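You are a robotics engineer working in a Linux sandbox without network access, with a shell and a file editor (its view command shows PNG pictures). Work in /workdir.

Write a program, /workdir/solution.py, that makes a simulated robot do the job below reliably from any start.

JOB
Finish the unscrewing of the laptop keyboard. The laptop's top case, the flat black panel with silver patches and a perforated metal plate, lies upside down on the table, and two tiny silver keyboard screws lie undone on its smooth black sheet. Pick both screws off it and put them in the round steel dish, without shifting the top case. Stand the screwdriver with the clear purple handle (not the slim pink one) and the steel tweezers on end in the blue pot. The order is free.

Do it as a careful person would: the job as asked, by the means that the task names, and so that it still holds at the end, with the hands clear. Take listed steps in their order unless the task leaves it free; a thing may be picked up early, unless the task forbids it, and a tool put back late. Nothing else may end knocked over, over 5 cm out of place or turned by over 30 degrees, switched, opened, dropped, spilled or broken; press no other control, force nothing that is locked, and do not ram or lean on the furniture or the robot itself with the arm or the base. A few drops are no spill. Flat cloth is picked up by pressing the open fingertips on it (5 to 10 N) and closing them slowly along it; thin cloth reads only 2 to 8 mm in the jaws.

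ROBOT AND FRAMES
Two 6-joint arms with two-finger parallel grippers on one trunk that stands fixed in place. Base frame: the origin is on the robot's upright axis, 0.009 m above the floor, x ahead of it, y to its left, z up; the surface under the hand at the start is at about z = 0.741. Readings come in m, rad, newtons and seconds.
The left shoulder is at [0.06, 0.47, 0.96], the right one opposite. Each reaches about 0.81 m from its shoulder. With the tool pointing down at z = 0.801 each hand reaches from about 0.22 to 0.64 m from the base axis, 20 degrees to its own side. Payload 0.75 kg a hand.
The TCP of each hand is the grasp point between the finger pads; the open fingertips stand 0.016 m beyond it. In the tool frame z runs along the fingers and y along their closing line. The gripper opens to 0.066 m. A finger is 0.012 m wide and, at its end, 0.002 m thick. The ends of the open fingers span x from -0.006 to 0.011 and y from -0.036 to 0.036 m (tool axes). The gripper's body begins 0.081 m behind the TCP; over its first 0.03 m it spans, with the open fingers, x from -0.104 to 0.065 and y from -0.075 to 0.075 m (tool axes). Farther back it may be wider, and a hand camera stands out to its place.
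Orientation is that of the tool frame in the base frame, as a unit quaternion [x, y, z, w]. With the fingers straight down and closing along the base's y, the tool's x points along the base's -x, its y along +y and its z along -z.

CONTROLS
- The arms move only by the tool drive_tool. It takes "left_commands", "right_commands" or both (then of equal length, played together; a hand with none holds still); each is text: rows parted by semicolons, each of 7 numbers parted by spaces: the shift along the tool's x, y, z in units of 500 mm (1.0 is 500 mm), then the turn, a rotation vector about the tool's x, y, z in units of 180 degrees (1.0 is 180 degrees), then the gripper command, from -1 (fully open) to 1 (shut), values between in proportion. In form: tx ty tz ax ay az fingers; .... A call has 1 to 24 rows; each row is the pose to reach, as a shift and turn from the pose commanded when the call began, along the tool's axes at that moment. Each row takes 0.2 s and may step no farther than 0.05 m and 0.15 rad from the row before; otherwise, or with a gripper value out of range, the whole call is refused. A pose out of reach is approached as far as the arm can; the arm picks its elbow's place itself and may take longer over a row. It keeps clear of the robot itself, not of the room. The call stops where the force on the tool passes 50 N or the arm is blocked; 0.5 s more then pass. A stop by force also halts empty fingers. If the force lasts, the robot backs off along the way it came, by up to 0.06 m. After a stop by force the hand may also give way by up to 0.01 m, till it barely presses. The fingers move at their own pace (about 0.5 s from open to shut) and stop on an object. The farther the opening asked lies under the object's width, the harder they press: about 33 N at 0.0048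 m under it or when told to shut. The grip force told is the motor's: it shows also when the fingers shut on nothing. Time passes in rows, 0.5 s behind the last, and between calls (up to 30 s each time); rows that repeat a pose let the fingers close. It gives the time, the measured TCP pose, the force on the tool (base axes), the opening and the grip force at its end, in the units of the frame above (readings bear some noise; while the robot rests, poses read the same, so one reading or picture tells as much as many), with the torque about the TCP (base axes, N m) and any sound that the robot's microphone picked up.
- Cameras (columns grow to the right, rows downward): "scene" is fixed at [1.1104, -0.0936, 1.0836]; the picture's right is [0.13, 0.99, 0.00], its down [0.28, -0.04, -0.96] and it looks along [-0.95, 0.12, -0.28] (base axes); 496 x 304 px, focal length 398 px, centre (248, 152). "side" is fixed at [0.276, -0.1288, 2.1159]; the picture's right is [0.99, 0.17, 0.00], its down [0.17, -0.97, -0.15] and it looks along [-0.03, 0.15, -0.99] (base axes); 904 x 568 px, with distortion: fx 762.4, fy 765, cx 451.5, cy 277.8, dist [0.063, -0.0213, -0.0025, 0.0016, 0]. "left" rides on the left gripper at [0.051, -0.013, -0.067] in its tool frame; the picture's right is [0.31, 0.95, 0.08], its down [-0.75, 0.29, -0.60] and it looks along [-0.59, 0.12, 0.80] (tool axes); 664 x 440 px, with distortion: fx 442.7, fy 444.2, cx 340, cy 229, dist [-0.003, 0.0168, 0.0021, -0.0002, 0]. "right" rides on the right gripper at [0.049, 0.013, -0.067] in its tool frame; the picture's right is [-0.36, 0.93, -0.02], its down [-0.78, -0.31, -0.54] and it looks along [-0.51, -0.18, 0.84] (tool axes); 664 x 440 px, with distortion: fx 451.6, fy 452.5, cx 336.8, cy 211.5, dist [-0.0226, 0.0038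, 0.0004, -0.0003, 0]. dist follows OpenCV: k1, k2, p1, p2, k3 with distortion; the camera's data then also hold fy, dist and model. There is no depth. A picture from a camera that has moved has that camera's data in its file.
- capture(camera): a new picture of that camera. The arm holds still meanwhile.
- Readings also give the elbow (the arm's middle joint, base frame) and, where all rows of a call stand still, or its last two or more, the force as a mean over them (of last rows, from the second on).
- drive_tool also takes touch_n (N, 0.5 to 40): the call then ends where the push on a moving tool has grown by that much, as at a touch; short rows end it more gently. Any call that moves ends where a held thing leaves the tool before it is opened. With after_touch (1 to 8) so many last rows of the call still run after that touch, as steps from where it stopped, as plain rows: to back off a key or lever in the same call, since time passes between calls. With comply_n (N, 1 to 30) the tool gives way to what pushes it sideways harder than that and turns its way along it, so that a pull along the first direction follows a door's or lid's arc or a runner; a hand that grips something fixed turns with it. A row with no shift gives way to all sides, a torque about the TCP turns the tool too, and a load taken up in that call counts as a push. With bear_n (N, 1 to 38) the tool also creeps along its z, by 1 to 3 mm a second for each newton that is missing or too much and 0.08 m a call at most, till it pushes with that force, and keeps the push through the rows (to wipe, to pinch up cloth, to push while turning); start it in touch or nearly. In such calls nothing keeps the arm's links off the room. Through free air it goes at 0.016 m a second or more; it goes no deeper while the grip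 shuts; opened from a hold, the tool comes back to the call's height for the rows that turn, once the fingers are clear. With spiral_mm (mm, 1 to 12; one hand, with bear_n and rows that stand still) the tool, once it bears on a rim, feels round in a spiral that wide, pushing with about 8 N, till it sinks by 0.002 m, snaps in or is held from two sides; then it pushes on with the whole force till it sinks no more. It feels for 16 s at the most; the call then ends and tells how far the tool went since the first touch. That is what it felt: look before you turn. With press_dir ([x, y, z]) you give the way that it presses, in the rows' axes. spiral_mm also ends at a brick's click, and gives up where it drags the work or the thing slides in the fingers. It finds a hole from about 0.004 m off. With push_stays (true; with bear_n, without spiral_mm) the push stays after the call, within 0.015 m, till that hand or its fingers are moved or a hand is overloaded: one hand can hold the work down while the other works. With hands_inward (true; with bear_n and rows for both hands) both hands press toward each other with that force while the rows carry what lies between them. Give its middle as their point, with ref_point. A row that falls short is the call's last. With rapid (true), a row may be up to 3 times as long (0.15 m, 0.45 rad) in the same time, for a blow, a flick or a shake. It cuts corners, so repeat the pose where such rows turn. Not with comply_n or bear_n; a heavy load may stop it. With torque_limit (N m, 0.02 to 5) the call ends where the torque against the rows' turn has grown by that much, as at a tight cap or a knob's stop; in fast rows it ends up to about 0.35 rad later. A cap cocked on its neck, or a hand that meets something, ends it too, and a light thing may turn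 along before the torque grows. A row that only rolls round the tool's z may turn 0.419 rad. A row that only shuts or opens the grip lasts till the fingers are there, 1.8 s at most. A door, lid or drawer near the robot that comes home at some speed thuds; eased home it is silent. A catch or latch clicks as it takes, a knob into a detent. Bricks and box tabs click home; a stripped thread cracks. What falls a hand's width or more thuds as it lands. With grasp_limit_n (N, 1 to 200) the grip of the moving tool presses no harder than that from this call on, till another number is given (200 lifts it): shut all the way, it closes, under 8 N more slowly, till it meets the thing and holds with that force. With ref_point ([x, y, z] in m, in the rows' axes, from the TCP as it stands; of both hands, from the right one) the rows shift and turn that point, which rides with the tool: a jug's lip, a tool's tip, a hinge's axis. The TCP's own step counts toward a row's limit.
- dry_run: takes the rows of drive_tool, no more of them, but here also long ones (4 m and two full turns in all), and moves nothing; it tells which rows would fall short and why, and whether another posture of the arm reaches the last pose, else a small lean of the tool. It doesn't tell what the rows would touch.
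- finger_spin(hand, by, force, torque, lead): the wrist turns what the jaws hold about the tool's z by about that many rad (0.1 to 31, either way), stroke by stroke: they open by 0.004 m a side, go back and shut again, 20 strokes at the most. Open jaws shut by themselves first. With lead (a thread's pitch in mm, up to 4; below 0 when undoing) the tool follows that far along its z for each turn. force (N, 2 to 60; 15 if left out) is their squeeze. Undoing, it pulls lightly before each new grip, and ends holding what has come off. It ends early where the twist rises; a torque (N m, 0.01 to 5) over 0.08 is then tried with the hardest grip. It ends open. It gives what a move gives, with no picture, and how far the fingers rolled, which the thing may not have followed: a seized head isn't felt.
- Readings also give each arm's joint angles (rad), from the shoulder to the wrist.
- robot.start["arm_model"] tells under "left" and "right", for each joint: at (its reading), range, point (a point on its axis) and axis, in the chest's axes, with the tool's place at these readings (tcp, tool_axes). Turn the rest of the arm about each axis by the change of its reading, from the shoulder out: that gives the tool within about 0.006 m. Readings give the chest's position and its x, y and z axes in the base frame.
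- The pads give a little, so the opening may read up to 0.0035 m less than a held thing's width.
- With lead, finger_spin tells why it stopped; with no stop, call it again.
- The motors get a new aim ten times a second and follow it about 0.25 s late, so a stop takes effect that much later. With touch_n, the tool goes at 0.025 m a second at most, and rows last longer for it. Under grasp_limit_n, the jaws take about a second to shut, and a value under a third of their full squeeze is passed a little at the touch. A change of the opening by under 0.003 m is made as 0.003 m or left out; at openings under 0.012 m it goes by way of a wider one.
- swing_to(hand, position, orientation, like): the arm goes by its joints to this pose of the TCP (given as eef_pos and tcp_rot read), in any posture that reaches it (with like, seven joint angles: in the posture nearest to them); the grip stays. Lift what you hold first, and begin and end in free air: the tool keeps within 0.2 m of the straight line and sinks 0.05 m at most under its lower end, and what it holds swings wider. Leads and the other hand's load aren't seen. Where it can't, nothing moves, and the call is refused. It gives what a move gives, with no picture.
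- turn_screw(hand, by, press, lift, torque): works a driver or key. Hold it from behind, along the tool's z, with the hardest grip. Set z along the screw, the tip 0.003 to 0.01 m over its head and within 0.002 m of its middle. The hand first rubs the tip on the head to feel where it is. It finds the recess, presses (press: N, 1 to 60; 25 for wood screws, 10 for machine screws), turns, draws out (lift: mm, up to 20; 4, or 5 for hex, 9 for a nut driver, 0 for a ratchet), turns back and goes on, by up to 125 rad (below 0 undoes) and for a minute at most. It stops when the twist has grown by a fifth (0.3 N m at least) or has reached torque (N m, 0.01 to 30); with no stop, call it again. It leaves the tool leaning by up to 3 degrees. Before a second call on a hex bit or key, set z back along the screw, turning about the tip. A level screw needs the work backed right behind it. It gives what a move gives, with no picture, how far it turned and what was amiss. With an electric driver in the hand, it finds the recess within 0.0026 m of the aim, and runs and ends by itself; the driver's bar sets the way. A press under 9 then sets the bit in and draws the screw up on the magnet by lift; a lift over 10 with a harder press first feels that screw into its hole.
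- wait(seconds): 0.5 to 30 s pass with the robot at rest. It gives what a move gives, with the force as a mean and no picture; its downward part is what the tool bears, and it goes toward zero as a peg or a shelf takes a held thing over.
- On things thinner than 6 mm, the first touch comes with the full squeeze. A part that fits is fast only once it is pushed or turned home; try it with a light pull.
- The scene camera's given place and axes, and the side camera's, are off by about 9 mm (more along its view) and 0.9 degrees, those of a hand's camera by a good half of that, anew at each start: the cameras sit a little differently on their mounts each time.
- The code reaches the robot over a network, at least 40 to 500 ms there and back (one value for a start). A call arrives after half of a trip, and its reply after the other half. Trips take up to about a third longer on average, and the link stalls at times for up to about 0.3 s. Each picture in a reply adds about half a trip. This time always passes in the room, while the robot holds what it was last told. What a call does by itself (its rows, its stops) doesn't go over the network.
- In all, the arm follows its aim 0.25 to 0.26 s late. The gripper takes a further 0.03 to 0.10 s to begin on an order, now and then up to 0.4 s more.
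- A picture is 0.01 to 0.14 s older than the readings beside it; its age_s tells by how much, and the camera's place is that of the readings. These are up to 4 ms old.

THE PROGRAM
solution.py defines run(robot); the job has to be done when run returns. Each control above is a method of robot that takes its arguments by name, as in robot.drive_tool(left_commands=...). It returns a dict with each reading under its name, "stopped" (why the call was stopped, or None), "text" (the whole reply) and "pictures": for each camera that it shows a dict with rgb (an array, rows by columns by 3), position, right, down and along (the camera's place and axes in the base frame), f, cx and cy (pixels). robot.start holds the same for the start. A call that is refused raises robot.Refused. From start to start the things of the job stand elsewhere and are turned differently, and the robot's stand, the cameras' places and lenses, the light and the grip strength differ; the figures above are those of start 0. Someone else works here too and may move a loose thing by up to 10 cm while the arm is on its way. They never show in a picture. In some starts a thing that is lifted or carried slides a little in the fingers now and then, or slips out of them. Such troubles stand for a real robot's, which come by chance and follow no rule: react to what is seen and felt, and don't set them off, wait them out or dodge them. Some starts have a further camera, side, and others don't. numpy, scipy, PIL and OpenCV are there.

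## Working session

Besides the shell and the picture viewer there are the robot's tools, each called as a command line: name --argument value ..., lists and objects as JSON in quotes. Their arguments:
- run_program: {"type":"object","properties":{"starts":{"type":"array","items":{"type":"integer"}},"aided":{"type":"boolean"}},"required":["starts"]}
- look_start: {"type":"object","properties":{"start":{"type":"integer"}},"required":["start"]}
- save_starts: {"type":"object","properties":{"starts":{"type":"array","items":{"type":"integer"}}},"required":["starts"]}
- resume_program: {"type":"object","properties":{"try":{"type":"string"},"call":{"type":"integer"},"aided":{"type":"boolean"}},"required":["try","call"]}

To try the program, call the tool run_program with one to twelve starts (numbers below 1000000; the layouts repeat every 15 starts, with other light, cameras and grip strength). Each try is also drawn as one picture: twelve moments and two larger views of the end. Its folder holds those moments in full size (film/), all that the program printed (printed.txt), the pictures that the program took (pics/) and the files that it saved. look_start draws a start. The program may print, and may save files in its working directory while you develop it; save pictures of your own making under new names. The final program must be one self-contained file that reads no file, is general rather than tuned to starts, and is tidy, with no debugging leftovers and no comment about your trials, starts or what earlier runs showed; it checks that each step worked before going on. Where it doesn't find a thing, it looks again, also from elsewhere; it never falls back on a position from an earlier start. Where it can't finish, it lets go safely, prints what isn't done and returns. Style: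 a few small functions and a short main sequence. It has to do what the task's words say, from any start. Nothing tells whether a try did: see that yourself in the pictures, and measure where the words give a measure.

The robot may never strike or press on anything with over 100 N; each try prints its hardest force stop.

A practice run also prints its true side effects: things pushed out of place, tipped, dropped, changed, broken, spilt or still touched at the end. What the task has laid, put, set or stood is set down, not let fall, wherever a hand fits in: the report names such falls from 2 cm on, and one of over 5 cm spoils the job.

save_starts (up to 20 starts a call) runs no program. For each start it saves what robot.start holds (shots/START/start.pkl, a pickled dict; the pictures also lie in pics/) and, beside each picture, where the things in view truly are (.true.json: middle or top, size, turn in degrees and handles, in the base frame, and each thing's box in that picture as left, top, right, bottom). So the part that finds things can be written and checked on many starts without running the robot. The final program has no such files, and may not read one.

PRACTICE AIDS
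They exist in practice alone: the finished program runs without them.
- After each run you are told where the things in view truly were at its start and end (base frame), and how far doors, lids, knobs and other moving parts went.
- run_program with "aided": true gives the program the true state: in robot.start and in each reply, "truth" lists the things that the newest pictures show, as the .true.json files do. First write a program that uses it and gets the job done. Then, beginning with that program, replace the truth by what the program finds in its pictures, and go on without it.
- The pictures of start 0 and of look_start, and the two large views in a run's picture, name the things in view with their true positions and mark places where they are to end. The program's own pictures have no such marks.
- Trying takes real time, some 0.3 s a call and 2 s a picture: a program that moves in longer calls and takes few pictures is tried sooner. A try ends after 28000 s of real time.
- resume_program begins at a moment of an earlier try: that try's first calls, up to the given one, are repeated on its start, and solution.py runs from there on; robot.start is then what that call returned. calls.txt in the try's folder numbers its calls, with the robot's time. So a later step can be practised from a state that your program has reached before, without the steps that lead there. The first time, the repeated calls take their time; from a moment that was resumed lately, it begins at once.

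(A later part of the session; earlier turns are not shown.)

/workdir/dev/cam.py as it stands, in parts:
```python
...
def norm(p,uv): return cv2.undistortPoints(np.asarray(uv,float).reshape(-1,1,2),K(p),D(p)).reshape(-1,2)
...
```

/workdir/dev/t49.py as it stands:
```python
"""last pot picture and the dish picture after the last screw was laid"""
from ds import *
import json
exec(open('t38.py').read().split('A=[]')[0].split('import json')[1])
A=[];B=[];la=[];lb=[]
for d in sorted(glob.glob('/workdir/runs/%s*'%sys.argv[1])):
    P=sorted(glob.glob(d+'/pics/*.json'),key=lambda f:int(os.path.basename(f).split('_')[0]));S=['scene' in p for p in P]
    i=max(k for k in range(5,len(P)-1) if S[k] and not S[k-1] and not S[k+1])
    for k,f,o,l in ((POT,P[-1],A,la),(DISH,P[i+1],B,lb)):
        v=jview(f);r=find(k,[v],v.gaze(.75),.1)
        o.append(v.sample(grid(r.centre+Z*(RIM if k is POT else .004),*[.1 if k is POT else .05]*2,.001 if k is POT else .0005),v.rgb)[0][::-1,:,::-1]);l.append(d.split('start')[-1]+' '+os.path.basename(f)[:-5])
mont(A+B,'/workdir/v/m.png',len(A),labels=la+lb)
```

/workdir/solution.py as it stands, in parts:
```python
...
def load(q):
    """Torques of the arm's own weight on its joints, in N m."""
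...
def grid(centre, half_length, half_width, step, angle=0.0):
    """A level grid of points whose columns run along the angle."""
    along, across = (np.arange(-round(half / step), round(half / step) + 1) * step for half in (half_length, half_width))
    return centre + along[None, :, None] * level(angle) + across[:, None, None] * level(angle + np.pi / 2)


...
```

View /workdir/v/m.png

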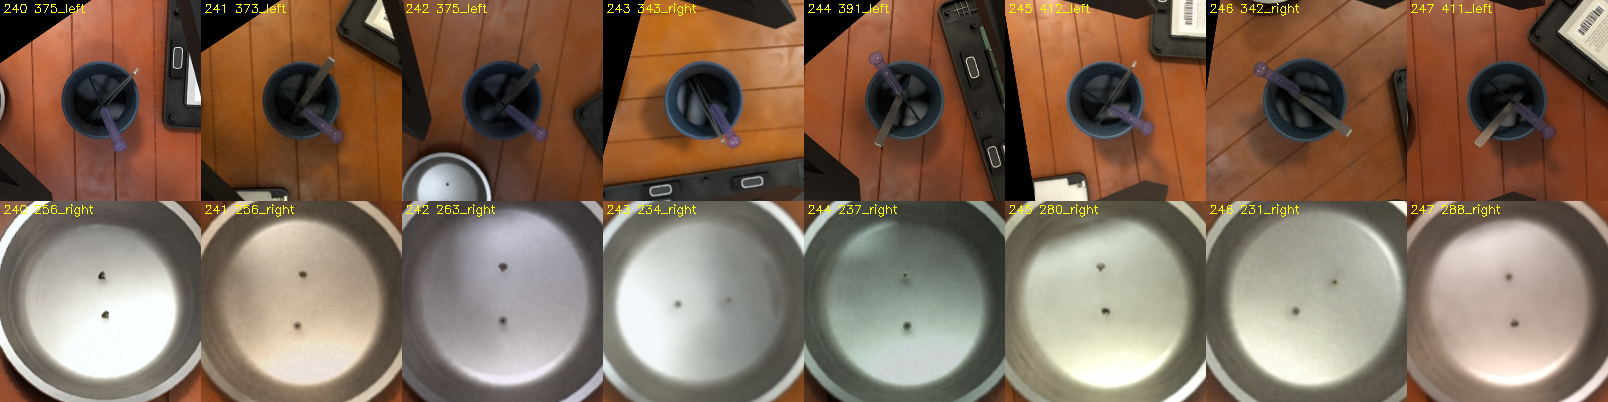

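run_program --starts '[248,249,250,251,252,253,254]'

```text
start 248: the program ran to its end; ended at 448 s after 305 calls; force stops 0; side effects: none; picture: runs/046_start248/film.png
truly, at the start (base frame, m): steel screw dish middle [0.265, 0.019, 0.752], turned -94.0 degrees; clear purple screwdriver middle [0.426, 0.147, 0.746], turned -50.0 degrees; blue tool pot middle [0.442, 0.026, 0.783], turned 88.0 degrees; steel tweezers middle [0.475, -0.157, 0.741], turned -81.0 degrees; touchpad ribbon end middle [0.375, -0.178, 0.756], turned to -0.0 degrees (shut 0.0, open 80.0); touchpad ribbon fold middle [0.359, -0.193, 0.751], turned to -0.0 degrees (shut 0.0, open 80.0); keyboard ribbon end middle [0.384, -0.253, 0.762], turned to -0.0 degrees (shut 0.0, open 80.0); keyboard ribbon fold middle [0.369, -0.253, 0.757], turned to -1.6 degrees (shut 0.0, open 80.0); touchpad ribbon root middle [0.364, -0.221, 0.749], turned to -0.5 degrees (shut 0.0, open 80.0); keyboard ribbon root middle [0.358, -0.253, 0.752], turned to -1.8 degrees (shut 0.0, open 80.0); old laptop keyboard middle [0.287, -0.251, 0.744], turned -100.0 degrees; laptop top case middle [0.294, -0.251, 0.745], turned -100.0 degrees; silver foil tape middle [0.315, -0.277, 0.747], turned to -0.0 degrees (shut 0.0, open 150.0); tweezer leaf middle [0.475, -0.152, 0.746], turned to -0.0 degrees (shut 0.0, open 3.0); right laptop speaker middle [0.585, 0.056, 0.747], turned -95.0 degrees
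truly, at the end (base frame, m): keyboard screw middle [0.265, 0.032, 0.746], turned 125.0 degrees; steel screw dish middle [0.265, 0.019, 0.752], turned -94.0 degrees; clear purple screwdriver middle [0.449, 0.016, 0.798], turned 147.0 degrees; blue tool pot middle [0.445, 0.024, 0.783], turned 88.0 degrees; steel tweezers middle [0.455, 0.024, 0.795], turned -122.0 degrees; keyboard ribbon end middle [0.384, -0.253, 0.762], turned to -0.2 degrees (shut 0.0, open 80.0); silver foil tape middle [0.315, -0.277, 0.747], turned to -0.0 degrees (shut 0.0, open 150.0); keyboard ribbon fold middle [0.369, -0.253, 0.757], turned to -2.1 degrees (shut 0.0, open 80.0); keyboard ribbon root middle [0.358, -0.253, 0.752], turned to -2.3 degrees (shut 0.0, open 80.0)
truly, parts that move: touchpad ribbon end turns from 0 (shut) to 80 (open) degrees: -0 at the start, -0 to -0 on the way, -0 at the end; touchpad ribbon fold turns from 0 (shut) to 80 (open) degrees: -0 at the start, -0.3 to -0 on the way, -0.3 at the end; keyboard ribbon end turns from 0 (shut) to 80 (open) degrees: -0 at the start, -0.2 to -0 on the way, -0.2 at the end; keyboard ribbon fold turns from 0 (shut) to 80 (open) degrees: -1.6 at the start, -2.1 to -1.6 on the way, -2.1 at the end; touchpad ribbon root turns from 0 (shut) to 80 (open) degrees: -0.5 at the start, -0.8 to -0.5 on the way, -0.8 at the end; keyboard ribbon root turns from 0 (shut) to 80 (open) degrees: -1.8 at the start, -2.3 to -1.8 on the way, -2.3 at the end; silver foil tape turns from 0 (shut) to 150 (open) degrees: -0 at the start, -0 to -0 on the way, -0 at the end; tweezer leaf turns from 0 (shut) to 3 (open) degrees: -0 at the start, -0 to 1.6 on the way, -0 at the end
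tweezers into the pot: the tool has been moved
Done.

start 249: the program ran to its end; ended at 462 s after 343 calls; force stops 0; side effects: none; picture: runs/046_start249/film.png
truly, at the start (base frame, m): steel screw dish middle [0.36, 0.025, 0.766], turned 94.0 degrees; clear purple screwdriver middle [0.373, 0.166, 0.76], turned -145.0 degrees; blue tool pot middle [0.499, 0.167, 0.797], turned 120.0 degrees; steel tweezers middle [0.518, -0.176, 0.755], turned -81.0 degrees; touchpad ribbon fold middle [0.397, -0.149, 0.765], turned to -0.0 degrees (shut 0.0, open 80.0); touchpad ribbon end middle [0.413, -0.133, 0.769], turned to -0.0 degrees (shut 0.0, open 80.0); touchpad ribbon root middle [0.403, -0.176, 0.763], turned to -0.5 degrees (shut 0.0, open 80.0); keyboard ribbon end middle [0.423, -0.208, 0.776], turned to -0.0 degrees (shut 0.0, open 80.0); keyboard ribbon fold middle [0.408, -0.208, 0.771], turned to -1.6 degrees (shut 0.0, open 80.0); old laptop keyboard middle [0.326, -0.208, 0.757], turned -99.0 degrees; keyboard ribbon root middle [0.397, -0.208, 0.766], turned to -1.8 degrees (shut 0.0, open 80.0); laptop top case middle [0.333, -0.208, 0.759], turned -99.0 degrees; silver foil tape middle [0.355, -0.234, 0.761], turned to -0.0 degrees (shut 0.0, open 150.0); tweezer leaf middle [0.517, -0.171, 0.759], turned to -0.0 degrees (shut 0.0, open 3.0); left laptop speaker middle [0.605, 0.223, 0.761], turned -77.0 degrees; right laptop speaker middle [0.626, 0.105, 0.761], turned -77.0 degrees
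truly, at the end (base frame, m): steel screw dish middle [0.358, 0.027, 0.766], turned 94.0 degrees; clear purple screwdriver middle [0.508, 0.166, 0.812], turned 143.0 degrees; blue tool pot middle [0.499, 0.167, 0.797], turned 120.0 degrees; steel tweezers middle [0.503, 0.157, 0.808], turned 54.0 degrees
truly, parts that move: touchpad ribbon fold turns from 0 (shut) to 80 (open) degrees: -0 at the start, -0.3 to -0 on the way, -0.3 at the end; touchpad ribbon end turns from 0 (shut) to 80 (open) degrees: -0 at the start, -0 to -0 on the way, -0 at the end; touchpad ribbon root turns from 0 (shut) to 80 (open) degrees: -0.5 at the start, -0.8 to -0.5 on the way, -0.8 at the end; keyboard ribbon end turns from 0 (shut) to 80 (open) degrees: -0 at the start, -0.2 to -0 on the way, -0.2 at the end; keyboard ribbon fold turns from 0 (shut) to 80 (open) degrees: -1.6 at the start, -2.1 to -1.6 on the way, -2.1 at the end; keyboard ribbon root turns from 0 (shut) to 80 (open) degrees: -1.8 at the start, -2.3 to -1.8 on the way, -2.3 at the end; silver foil tape turns from 0 (shut) to 150 (open) degrees: -0 at the start, -0 to -0 on the way, -0 at the end; tweezer leaf turns from 0 (shut) to 3 (open) degrees: -0 at the start, -0 to 2.9 on the way, -0 at the end
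Done.

start 250: the program ran to its end; ended at 469 s after 334 calls; force stops 0; side effects: none; picture: runs/046_start250/film.png
truly, at the start (base frame, m): steel screw dish middle [0.368, 0.671, 0.771], turned 59.0 degrees; clear purple screwdriver middle [0.182, 0.838, 0.765], turned -50.0 degrees; blue tool pot middle [0.417, 0.827, 0.802], turned -92.0 degrees; steel tweezers middle [0.643, 0.766, 0.76], turned 124.0 degrees
truly, at the end (base frame, m): keyboard screw middle [0.361, 0.679, 0.765], turned 121.0 degrees; steel screw dish middle [0.368, 0.671, 0.771], turned 59.0 degrees; clear purple screwdriver middle [0.409, 0.828, 0.817], turned 31.0 degrees; blue tool pot middle [0.418, 0.828, 0.802], turned -93.0 degrees; steel tweezers middle [0.425, 0.828, 0.813], turned -138.0 degrees; old laptop keyboard middle [0.563, 0.55, 0.763], turned -34.0 degrees
truly, parts that move: touchpad ribbon end turns from 0 (shut) to 80 (open) degrees: -0 at the start, -0.1 to -0 on the way, -0.1 at the end; touchpad ribbon fold turns from 0 (shut) to 80 (open) degrees: -0 at the start, -0.3 to -0 on the way, -0.3 at the end; laptop screen lid turns from 0 (shut) to 130 (open) degrees: 94.2 at the start, 94.2 to 94.2 on the way, 94.2 at the end; touchpad ribbon root turns from 0 (shut) to 80 (open) degrees: -0.5 at the start, -0.9 to -0.5 on the way, -0.9 at the end; tweezer leaf turns from 0 (shut) to 3 (open) degrees: -0 at the start, -0 to 3.3 on the way, -0 at the end; keyboard ribbon end turns from 0 (shut) to 80 (open) degrees: -0 at the start, -0.2 to -0 on the way, -0.2 at the end; keyboard ribbon fold turns from 0 (shut) to 80 (open) degrees: -1.6 at the start, -2.1 to -1.6 on the way, -2.1 at the end; keyboard ribbon root turns from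 0 (shut) to 80 (open) degrees: -1.8 at the start, -2.3 to -1.8 on the way, -2.3 at the end
Done.

start 251: the program ran to its end; ended at 407 s after 291 calls; force stops 0; side effects: none; picture: runs/046_start251/film.png
truly, at the start (base frame, m): steel screw dish middle [0.539, -0.503, 0.77], turned 44.0 degrees; clear purple screwdriver middle [0.723, -0.276, 0.764], turned 49.0 degrees; blue tool pot middle [0.801, -0.524, 0.802], turned -101.0 degrees; steel tweezers middle [0.657, -0.718, 0.76], turned 6.0 degrees
truly, at the end (base frame, m): steel screw dish middle [0.539, -0.501, 0.77], turned 44.0 degrees; clear purple screwdriver middle [0.811, -0.525, 0.817], turned -156.0 degrees; blue tool pot middle [0.802, -0.524, 0.802], turned -101.0 degrees; steel tweezers middle [0.795, -0.522, 0.816], turned -6.0 degrees; old laptop keyboard middle [0.422, -0.702, 0.762], turned -129.0 degrees
truly, parts that move: touchpad ribbon fold turns from 0 (shut) to 80 (open) degrees: -0 at the start, -0.5 to -0 on the way, -0.5 at the end; touchpad ribbon end turns from 0 (shut) to 80 (open) degrees: -0 at the start, -0.1 to -0 on the way, -0.1 at the end; touchpad ribbon root turns from 0 (shut) to 80 (open) degrees: -0.5 at the start, -1 to -0.5 on the way, -1 at the end; keyboard ribbon fold turns from 0 (shut) to 80 (open) degrees: -1.6 at the start, -2.4 to -1.6 on the way, -2.4 at the end; silver foil tape turns from 0 (shut) to 150 (open) degrees: -0 at the start, -0 to -0 on the way, -0 at the end; keyboard ribbon root turns from 0 (shut) to 80 (open) degrees: -1.8 at the start, -2.6 to -1.8 on the way, -2.6 at the end; keyboard ribbon end turns from 0 (shut) to 80 (open) degrees: -0 at the start, -0.3 to -0 on the way, -0.3 at the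 end; tweezer leaf turns from 0 (shut) to 3 (open) degrees: -0 at the start, -0 to -0 on the way, -0 at the end
Done.

start 252: the program ran to its end; ended at 484 s after 332 calls; force stops 0; side effects: none; picture: runs/046_start252/film.png
truly, at the start (base frame, m): steel screw dish middle [0.307, 0.041, 0.758], turned 41.0 degrees; clear purple screwdriver middle [0.49, 0.292, 0.751], turned 55.0 degrees; blue tool pot middle [0.453, 0.104, 0.789], turned -124.0 degrees; steel tweezers middle [0.544, -0.2, 0.747], turned -166.0 degrees; touchpad ribbon end middle [0.407, -0.143, 0.761], turned to -0.0 degrees (shut 0.0, open 80.0); touchpad ribbon fold middle [0.393, -0.16, 0.757], turned to -0.0 degrees (shut 0.0, open 80.0); keyboard ribbon end middle [0.422, -0.218, 0.768], turned to -0.0 degrees (shut 0.0, open 80.0); keyboard ribbon fold middle [0.407, -0.219, 0.762], turned to -1.6 degrees (shut 0.0, open 80.0); touchpad ribbon root middle [0.4, -0.187, 0.754], turned to -0.5 degrees (shut 0.0, open 80.0); old laptop keyboard middle [0.325, -0.223, 0.749], turned -96.0 degrees; keyboard ribbon root middle [0.396, -0.22, 0.758], turned to -1.8 degrees (shut 0.0, open 80.0); laptop top case middle [0.332, -0.223, 0.751], turned -96.0 degrees; silver foil tape middle [0.355, -0.247, 0.753], turned to -0.0 degrees (shut 0.0, open 150.0); tweezer leaf middle [0.549, -0.199, 0.751], turned to -0.0 degrees (shut 0.0, open 3.0)
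truly, at the end (base frame, m): keyboard screw middle [0.308, 0.052, 0.752], turned 14.0 degrees; steel screw dish middle [0.307, 0.042, 0.758], turned 41.0 degrees; keyboard screw middle [0.305, 0.027, 0.752], turned 177.0 degrees; clear purple screwdriver middle [0.458, 0.095, 0.804], turned 153.0 degrees; blue tool pot middle [0.454, 0.104, 0.789], turned -124.0 degrees; steel tweezers middle [0.458, 0.108, 0.8], turned -119.0 degrees; silver foil tape middle [0.355, -0.247, 0.753], turned to -0.0 degrees (shut 0.0, open 150.0)
truly, parts that move: touchpad ribbon end turns from 0 (shut) to 80 (open) degrees: -0 at the start, -0.1 to -0 on the way, -0.1 at the end; touchpad ribbon fold turns from 0 (shut) to 80 (open) degrees: -0 at the start, -0.3 to -0 on the way, -0.3 at the end; keyboard ribbon end turns from 0 (shut) to 80 (open) degrees: -0 at the start, -0.2 to -0 on the way, -0.2 at the end; keyboard ribbon fold turns from 0 (shut) to 80 (open) degrees: -1.6 at the start, -2.2 to -1.6 on the way, -2.2 at the end; touchpad ribbon root turns from 0 (shut) to 80 (open) degrees: -0.5 at the start, -0.9 to -0.5 on the way, -0.9 at the end; keyboard ribbon root turns from 0 (shut) to 80 (open) degrees: -1.8 at the start, -2.3 to -1.8 on the way, -2.3 at the end; silver foil tape turns from 0 (shut) to 150 (open) degrees: -0 at the start, -0 to -0 on the way, -0 at the end; tweezer leaf turns from 0 (shut) to 3 (open) degrees: -0 at the start, -0 to 1.9 on the way, -0 at the end
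Done.

start 253: the program ran to its end; ended at 487 s after 360 calls; force stops 0; side effects: none; picture: runs/046_start253/film.png
truly, at the start (base frame, m): keyboard screw middle [0.361, -0.098, 0.758], turned -97.0 degrees; steel screw dish middle [0.445, 0.067, 0.762], turned -79.0 degrees; keyboard screw middle [0.347, -0.157, 0.758], turned -97.0 degrees; clear purple screwdriver middle [0.461, 0.203, 0.756], turned 129.0 degrees; blue tool pot middle [0.62, 0.166, 0.793], turned 119.0 degrees; steel tweezers middle [0.599, -0.158, 0.751], turned 100.0 degrees; old laptop keyboard middle [0.406, -0.196, 0.754], turned -97.0 degrees; laptop top case middle [0.413, -0.195, 0.755], turned -97.0 degrees; silver foil tape middle [0.436, -0.22, 0.757], turned to -0.0 degrees (shut 0.0, open 150.0); keyboard ribbon root middle [0.477, -0.193, 0.762], turned to -1.8 degrees (shut 0.0, open 80.0); touchpad ribbon fold middle [0.475, -0.134, 0.761], turned to -0.0 degrees (shut 0.0, open 80.0); keyboard ribbon fold middle [0.488, -0.193, 0.767], turned to -1.6 degrees (shut 0.0, open 80.0); touchpad ribbon root middle [0.482, -0.161, 0.759], turned to -0.5 degrees (shut 0.0, open 80.0); keyboard ribbon end middle [0.503, -0.192, 0.772], turned to -0.0 degrees (shut 0.0, open 80.0); touchpad ribbon end middle [0.49, -0.117, 0.766], turned to -0.0 degrees (shut 0.0, open 80.0); tweezer leaf middle [0.6, -0.163, 0.756], turned to -0.0 degrees (shut 0.0, open 3.0)
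truly, at the end (base frame, m): steel screw dish middle [0.445, 0.067, 0.762], turned -79.0 degrees; clear purple screwdriver middle [0.628, 0.158, 0.808], turned 148.0 degrees; blue tool pot middle [0.623, 0.164, 0.793], turned 120.0 degrees; steel tweezers middle [0.632, 0.168, 0.805], turned 148.0 degrees
truly, parts that move: silver foil tape turns from 0 (shut) to 150 (open) degrees: -0 at the start, -0 to -0 on the way, -0 at the end; keyboard ribbon root turns from 0 (shut) to 80 (open) degrees: -1.8 at the start, -2.3 to -1.8 on the way, -2.3 at the end; touchpad ribbon fold turns from 0 (shut) to 80 (open) degrees: -0 at the start, -0.3 to -0 on the way, -0.3 at the end; keyboard ribbon fold turns from 0 (shut) to 80 (open) degrees: -1.6 at the start, -2.1 to -1.6 on the way, -2.1 at the end; touchpad ribbon root turns from 0 (shut) to 80 (open) degrees: -0.5 at the start, -0.9 to -0.5 on the way, -0.9 at the end; keyboard ribbon end turns from 0 (shut) to 80 (open) degrees: -0 at the start, -0.2 to -0 on the way, -0.2 at the end; touchpad ribbon end turns from 0 (shut) to 80 (open) degrees: -0 at the start, -0.1 to -0 on the way, -0.1 at the end; tweezer leaf turns from 0 (shut) to 3 (open) degrees: -0 at the start, -0 to 2.4 on the way, -0 at the end
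Done.

start 254: the program ran to its end; ended at 482 s after 338 calls; force stops 0; side effects: none; picture: runs/046_start254/film.png
truly, at the start (base frame, m): steel screw dish middle [0.259, 0.068, 0.764], turned -82.0 degrees; clear purple screwdriver middle [0.306, 0.185, 0.758], turned -161.0 degrees; blue tool pot middle [0.446, 0.144, 0.795], turned 174.0 degrees; steel tweezers middle [0.5, -0.055, 0.753], turned -79.0 degrees; touchpad ribbon end middle [0.374, -0.103, 0.767], turned to -0.0 degrees (shut 0.0, open 80.0); touchpad ribbon fold middle [0.362, -0.122, 0.763], turned to -0.0 degrees (shut 0.0, open 80.0); keyboard ribbon end middle [0.4, -0.175, 0.774], turned to -0.0 degrees (shut 0.0, open 80.0); touchpad ribbon root middle [0.374, -0.148, 0.761], turned to -0.5 degrees (shut 0.0, open 80.0); keyboard ribbon fold middle [0.386, -0.178, 0.769], turned to -1.6 degrees (shut 0.0, open 80.0); keyboard ribbon root middle [0.375, -0.18, 0.764], turned to -1.8 degrees (shut 0.0, open 80.0); laptop top case middle [0.312, -0.193, 0.757], turned -87.0 degrees; silver foil tape middle [0.339, -0.214, 0.759], turned to -0.0 degrees (shut 0.0, open 150.0); old laptop keyboard middle [0.305, -0.194, 0.755], turned -87.0 degrees; tweezer leaf middle [0.499, -0.05, 0.757], turned to -0.0 degrees (shut 0.0, open 3.0); left laptop speaker middle [0.536, 0.249, 0.759], turned -71.0 degrees; right laptop speaker middle [0.567, 0.133, 0.759], turned -71.0 degrees
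truly, at the end (base frame, m): steel screw dish middle [0.259, 0.062, 0.764], turned -82.0 degrees; keyboard screw middle [0.258, 0.076, 0.758], turned 113.0 degrees; clear purple screwdriver middle [0.445, 0.145, 0.823], turned 150.0 degrees; blue tool pot middle [0.446, 0.144, 0.795], turned 174.0 degrees; steel tweezers middle [0.451, 0.147, 0.806], turned -112.0 degrees
truly, parts that move: touchpad ribbon end turns from 0 (shut) to 80 (open) degrees: -0 at the start, -0.1 to -0 on the way, -0.1 at the end; touchpad ribbon fold turns from 0 (shut) to 80 (open) degrees: -0 at the start, -0.4 to -0 on the way, -0.4 at the end; keyboard ribbon end turns from 0 (shut) to 80 (open) degrees: -0 at the start, -0.2 to -0 on the way, -0.2 at the end; touchpad ribbon root turns from 0 (shut) to 80 (open) degrees: -0.5 at the start, -0.9 to -0.5 on the way, -0.9 at the end; keyboard ribbon fold turns from 0 (shut) to 80 (open) degrees: -1.6 at the start, -2.2 to -1.6 on the way, -2.2 at the end; keyboard ribbon root turns from 0 (shut) to 80 (open) degrees: -1.8 at the start, -2.3 to -1.8 on the way, -2.3 at the end; silver foil tape turns from 0 (shut) to 150 (open) degrees: -0 at the start, -0 to -0 on the way, -0 at the end; tweezer leaf turns from 0 (shut) to 3 (open) degrees: -0 at the start, -0 to 1.8 on the way, -0 at the end
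Done.
```

```bash
cd /workdir && cd dev && python3 t49.py 046 && cd .. && python3 - <<'E'
import cv2,glob,os,numpy as np,json
d='/workdir/runs/046_start254/'
S=sorted(glob.glob(d+'pics/*scene.png'));P=sorted(glob.glob(d+'pics/*.png'));F=sorted(glob.glob(d+'film/*.png'))
j=json.load(open(S[0][:-3]+'json'));m=np.array([.446,.144,.83])-j['position'];u=int(j['cx']+j['f']*(m@j['right'])/(m@j['along']));v=int(j['cy']+j['f']*(m@j['down'])/(m@j['along']))
sz=cv2.imread(S[0]).shape[1::-1]
ims=[cv2.resize(cv2.copyMakeBorder(cv2.resize(cv2.imread(s),sz),55,55,55,55,0)[v:v+110,u:u+110],(440,440),interpolation=cv2.INTER_CUBIC) for s in (S[-1],F[-1])]
cv2.imwrite('/workdir/v/e254.png',np.hstack(ims+[cv2.imread(P[-1])]));print(S[-1],F[-1],P[-1])
E
cmp solution.py final_v6.py && cmp solution.py runs/046_start254/solution.py && echo same
```

```text
/workdir/runs/046_start254/pics/363_scene.png /workdir/runs/046_start254/film/11_482s.png /workdir/runs/046_start254/pics/373_left.png
same
```

View /workdir/v/m.png

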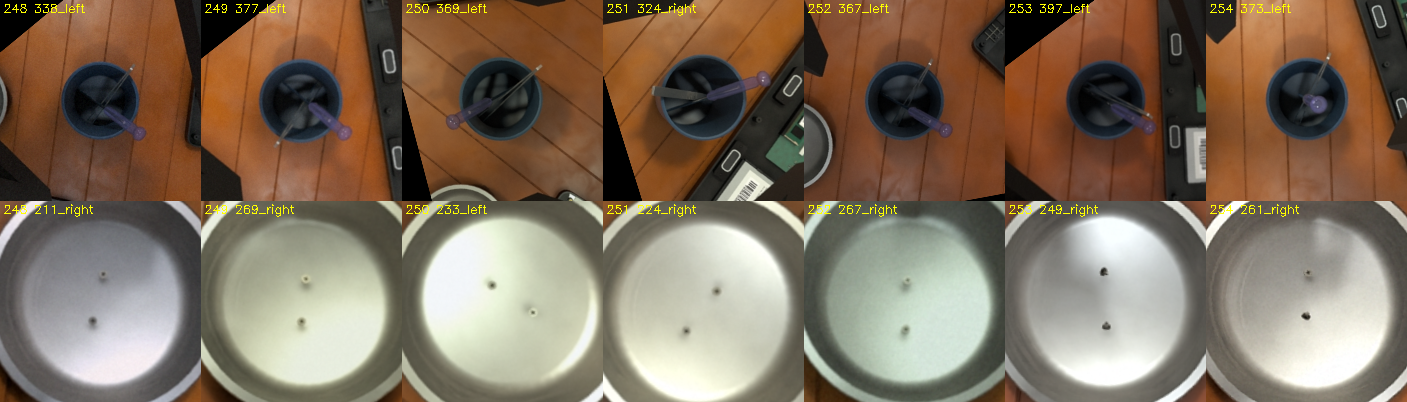

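View /workdir/v/e254.png

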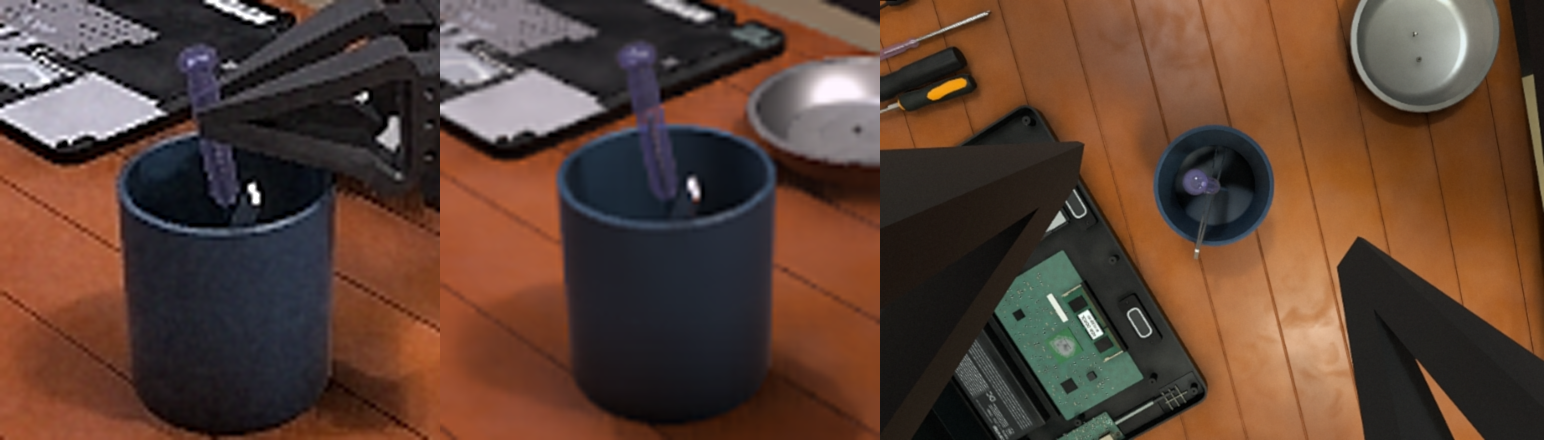

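```bash
cd /workdir && python3 - <<'E'
import cv2,glob,os,numpy as np,json
from solution import grid
case={240:(.343,-.201,.745,-83),241:(.349,-.189,.751,-90),242:(.336,-.218,.748,-93),243:(.009,-.809,.764,-174),244:(.324,-.166,.759,-89),245:(.35,-.116,.749,-85),247:(.343,-.128,.746,-87),248:(.294,-.251,.745,-100),249:(.333,-.208,.759,-99),250:(.566,.556,.764,-34),251:(.427,-.707,.763,-129),252:(.332,-.223,.751,-96),253:(.413,-.195,.755,-97),254:(.312,-.193,.757,-87)}
for f in glob.glob('shots/*/pics/*.true.json')+glob.glob('shots/*/*.true.json'):
    if int(f.split('/')[1])%15==6:
        T=json.load(open(f));T=T if isinstance(T,list) else T.get('things',[])
        for t in T:
            if t['name']=='laptop top case': case[246]=(*t['centre'],t['yaw'])
for s,c in sorted(case.items()):
    d=glob.glob('runs/04[56]_start%d/'%s)[0];S=sorted(glob.glob(d+'pics/*scene.png'));j=json.load(open(S[0][:-3]+'json'))
    m=grid(np.array(c[:3]),.18,.13,.001,np.radians(c[3]))-j['position']
    w=np.float32(np.stack([j['cx']+j['f']*(m@j['right'])/(m@j['along']),j['cy']+j['f']*(m@j['down'])/(m@j['along'])],-1))
    a,b=[cv2.remap(cv2.imread(x,0).astype(np.float32),w,None,cv2.INTER_CUBIC) for x in (S[0],S[-1])]
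    mask=np.zeros(a.shape,np.uint8);mask[25:-25,25:-25]=1;mask&=np.uint8((w[...,0]>3)&(w[...,0]<492)&(w[...,1]>3)&(w[...,1]<300))
    try:
        cc,W=cv2.findTransformECC(a,b,np.eye(2,3,dtype=np.float32),cv2.MOTION_EUCLIDEAN,(3,200,1e-6),mask,5);p=np.array([180,130,1.])
        print(s,'shift mm %.1f turn %.2f corr %.2f in view %.2f'%(np.linalg.norm(W@p-p[:2]),np.degrees(np.arcsin(W[1,0])),cc,mask[25:-25,25:-25].mean()))
    except cv2.error: print(s,'not measurable, in view %.2f'%mask[25:-25,25:-25].mean())
rows=[]
for s in (245,248):
    P=sorted(glob.glob('runs/04[56]_start%d/pics/*.png'%s));I=[k for k,p in enumerate(P) if 'scene' in p];Q=P[I[2]+3:I[3]][:5]
    b=[cv2.resize(cv2.imread(p),(300,199),interpolation=cv2.INTER_AREA) for p in Q]
    for i,p in zip(b,Q): cv2.putText(i,'%d %s'%(s,os.path.basename(p)[:-4]),(5,15),0,.5,(0,255,255),1)
    rows.append(np.hstack(b+[np.zeros((199,300,3),np.uint8)]*(5-len(b))))
cv2.imwrite('v/mv.png',np.vstack(rows))
E
```

```text
240 shift mm 0.7 turn -0.02 corr 0.95 in view 1.00
241 shift mm 0.1 turn 0.01 corr 0.95 in view 1.00
242 shift mm 0.1 turn -0.01 corr 0.97 in view 0.66
243 shift mm 0.7 turn 0.10 corr 0.99 in view 1.00
244 shift mm 1.8 turn -0.13 corr 0.93 in view 1.00
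245 shift mm 0.0 turn -0.05 corr 0.91 in view 1.00
247 shift mm 0.4 turn 0.07 corr 0.88 in view 1.00
248 shift mm 1.6 turn -0.40 corr 0.65 in view 1.00
249 shift mm 0.4 turn -0.03 corr 0.42 in view 1.00
250 shift mm 0.1 turn -0.03 corr 0.99 in view 1.00
251 shift mm 0.1 turn 0.09 corr 0.99 in view 1.00
252 shift mm 0.3 turn 0.01 corr 0.98 in view 1.00
253 shift mm 0.3 turn -0.04 corr 0.99 in view 1.00
254 shift mm 0.1 turn 0.05 corr 0.96 in view 1.00
```

View /workdir/v/mv.png

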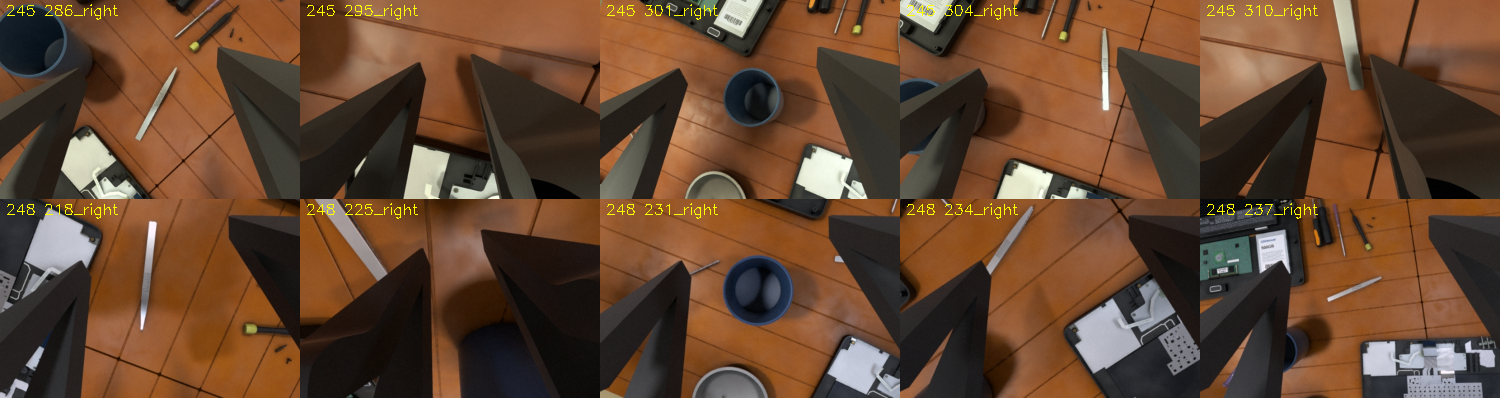

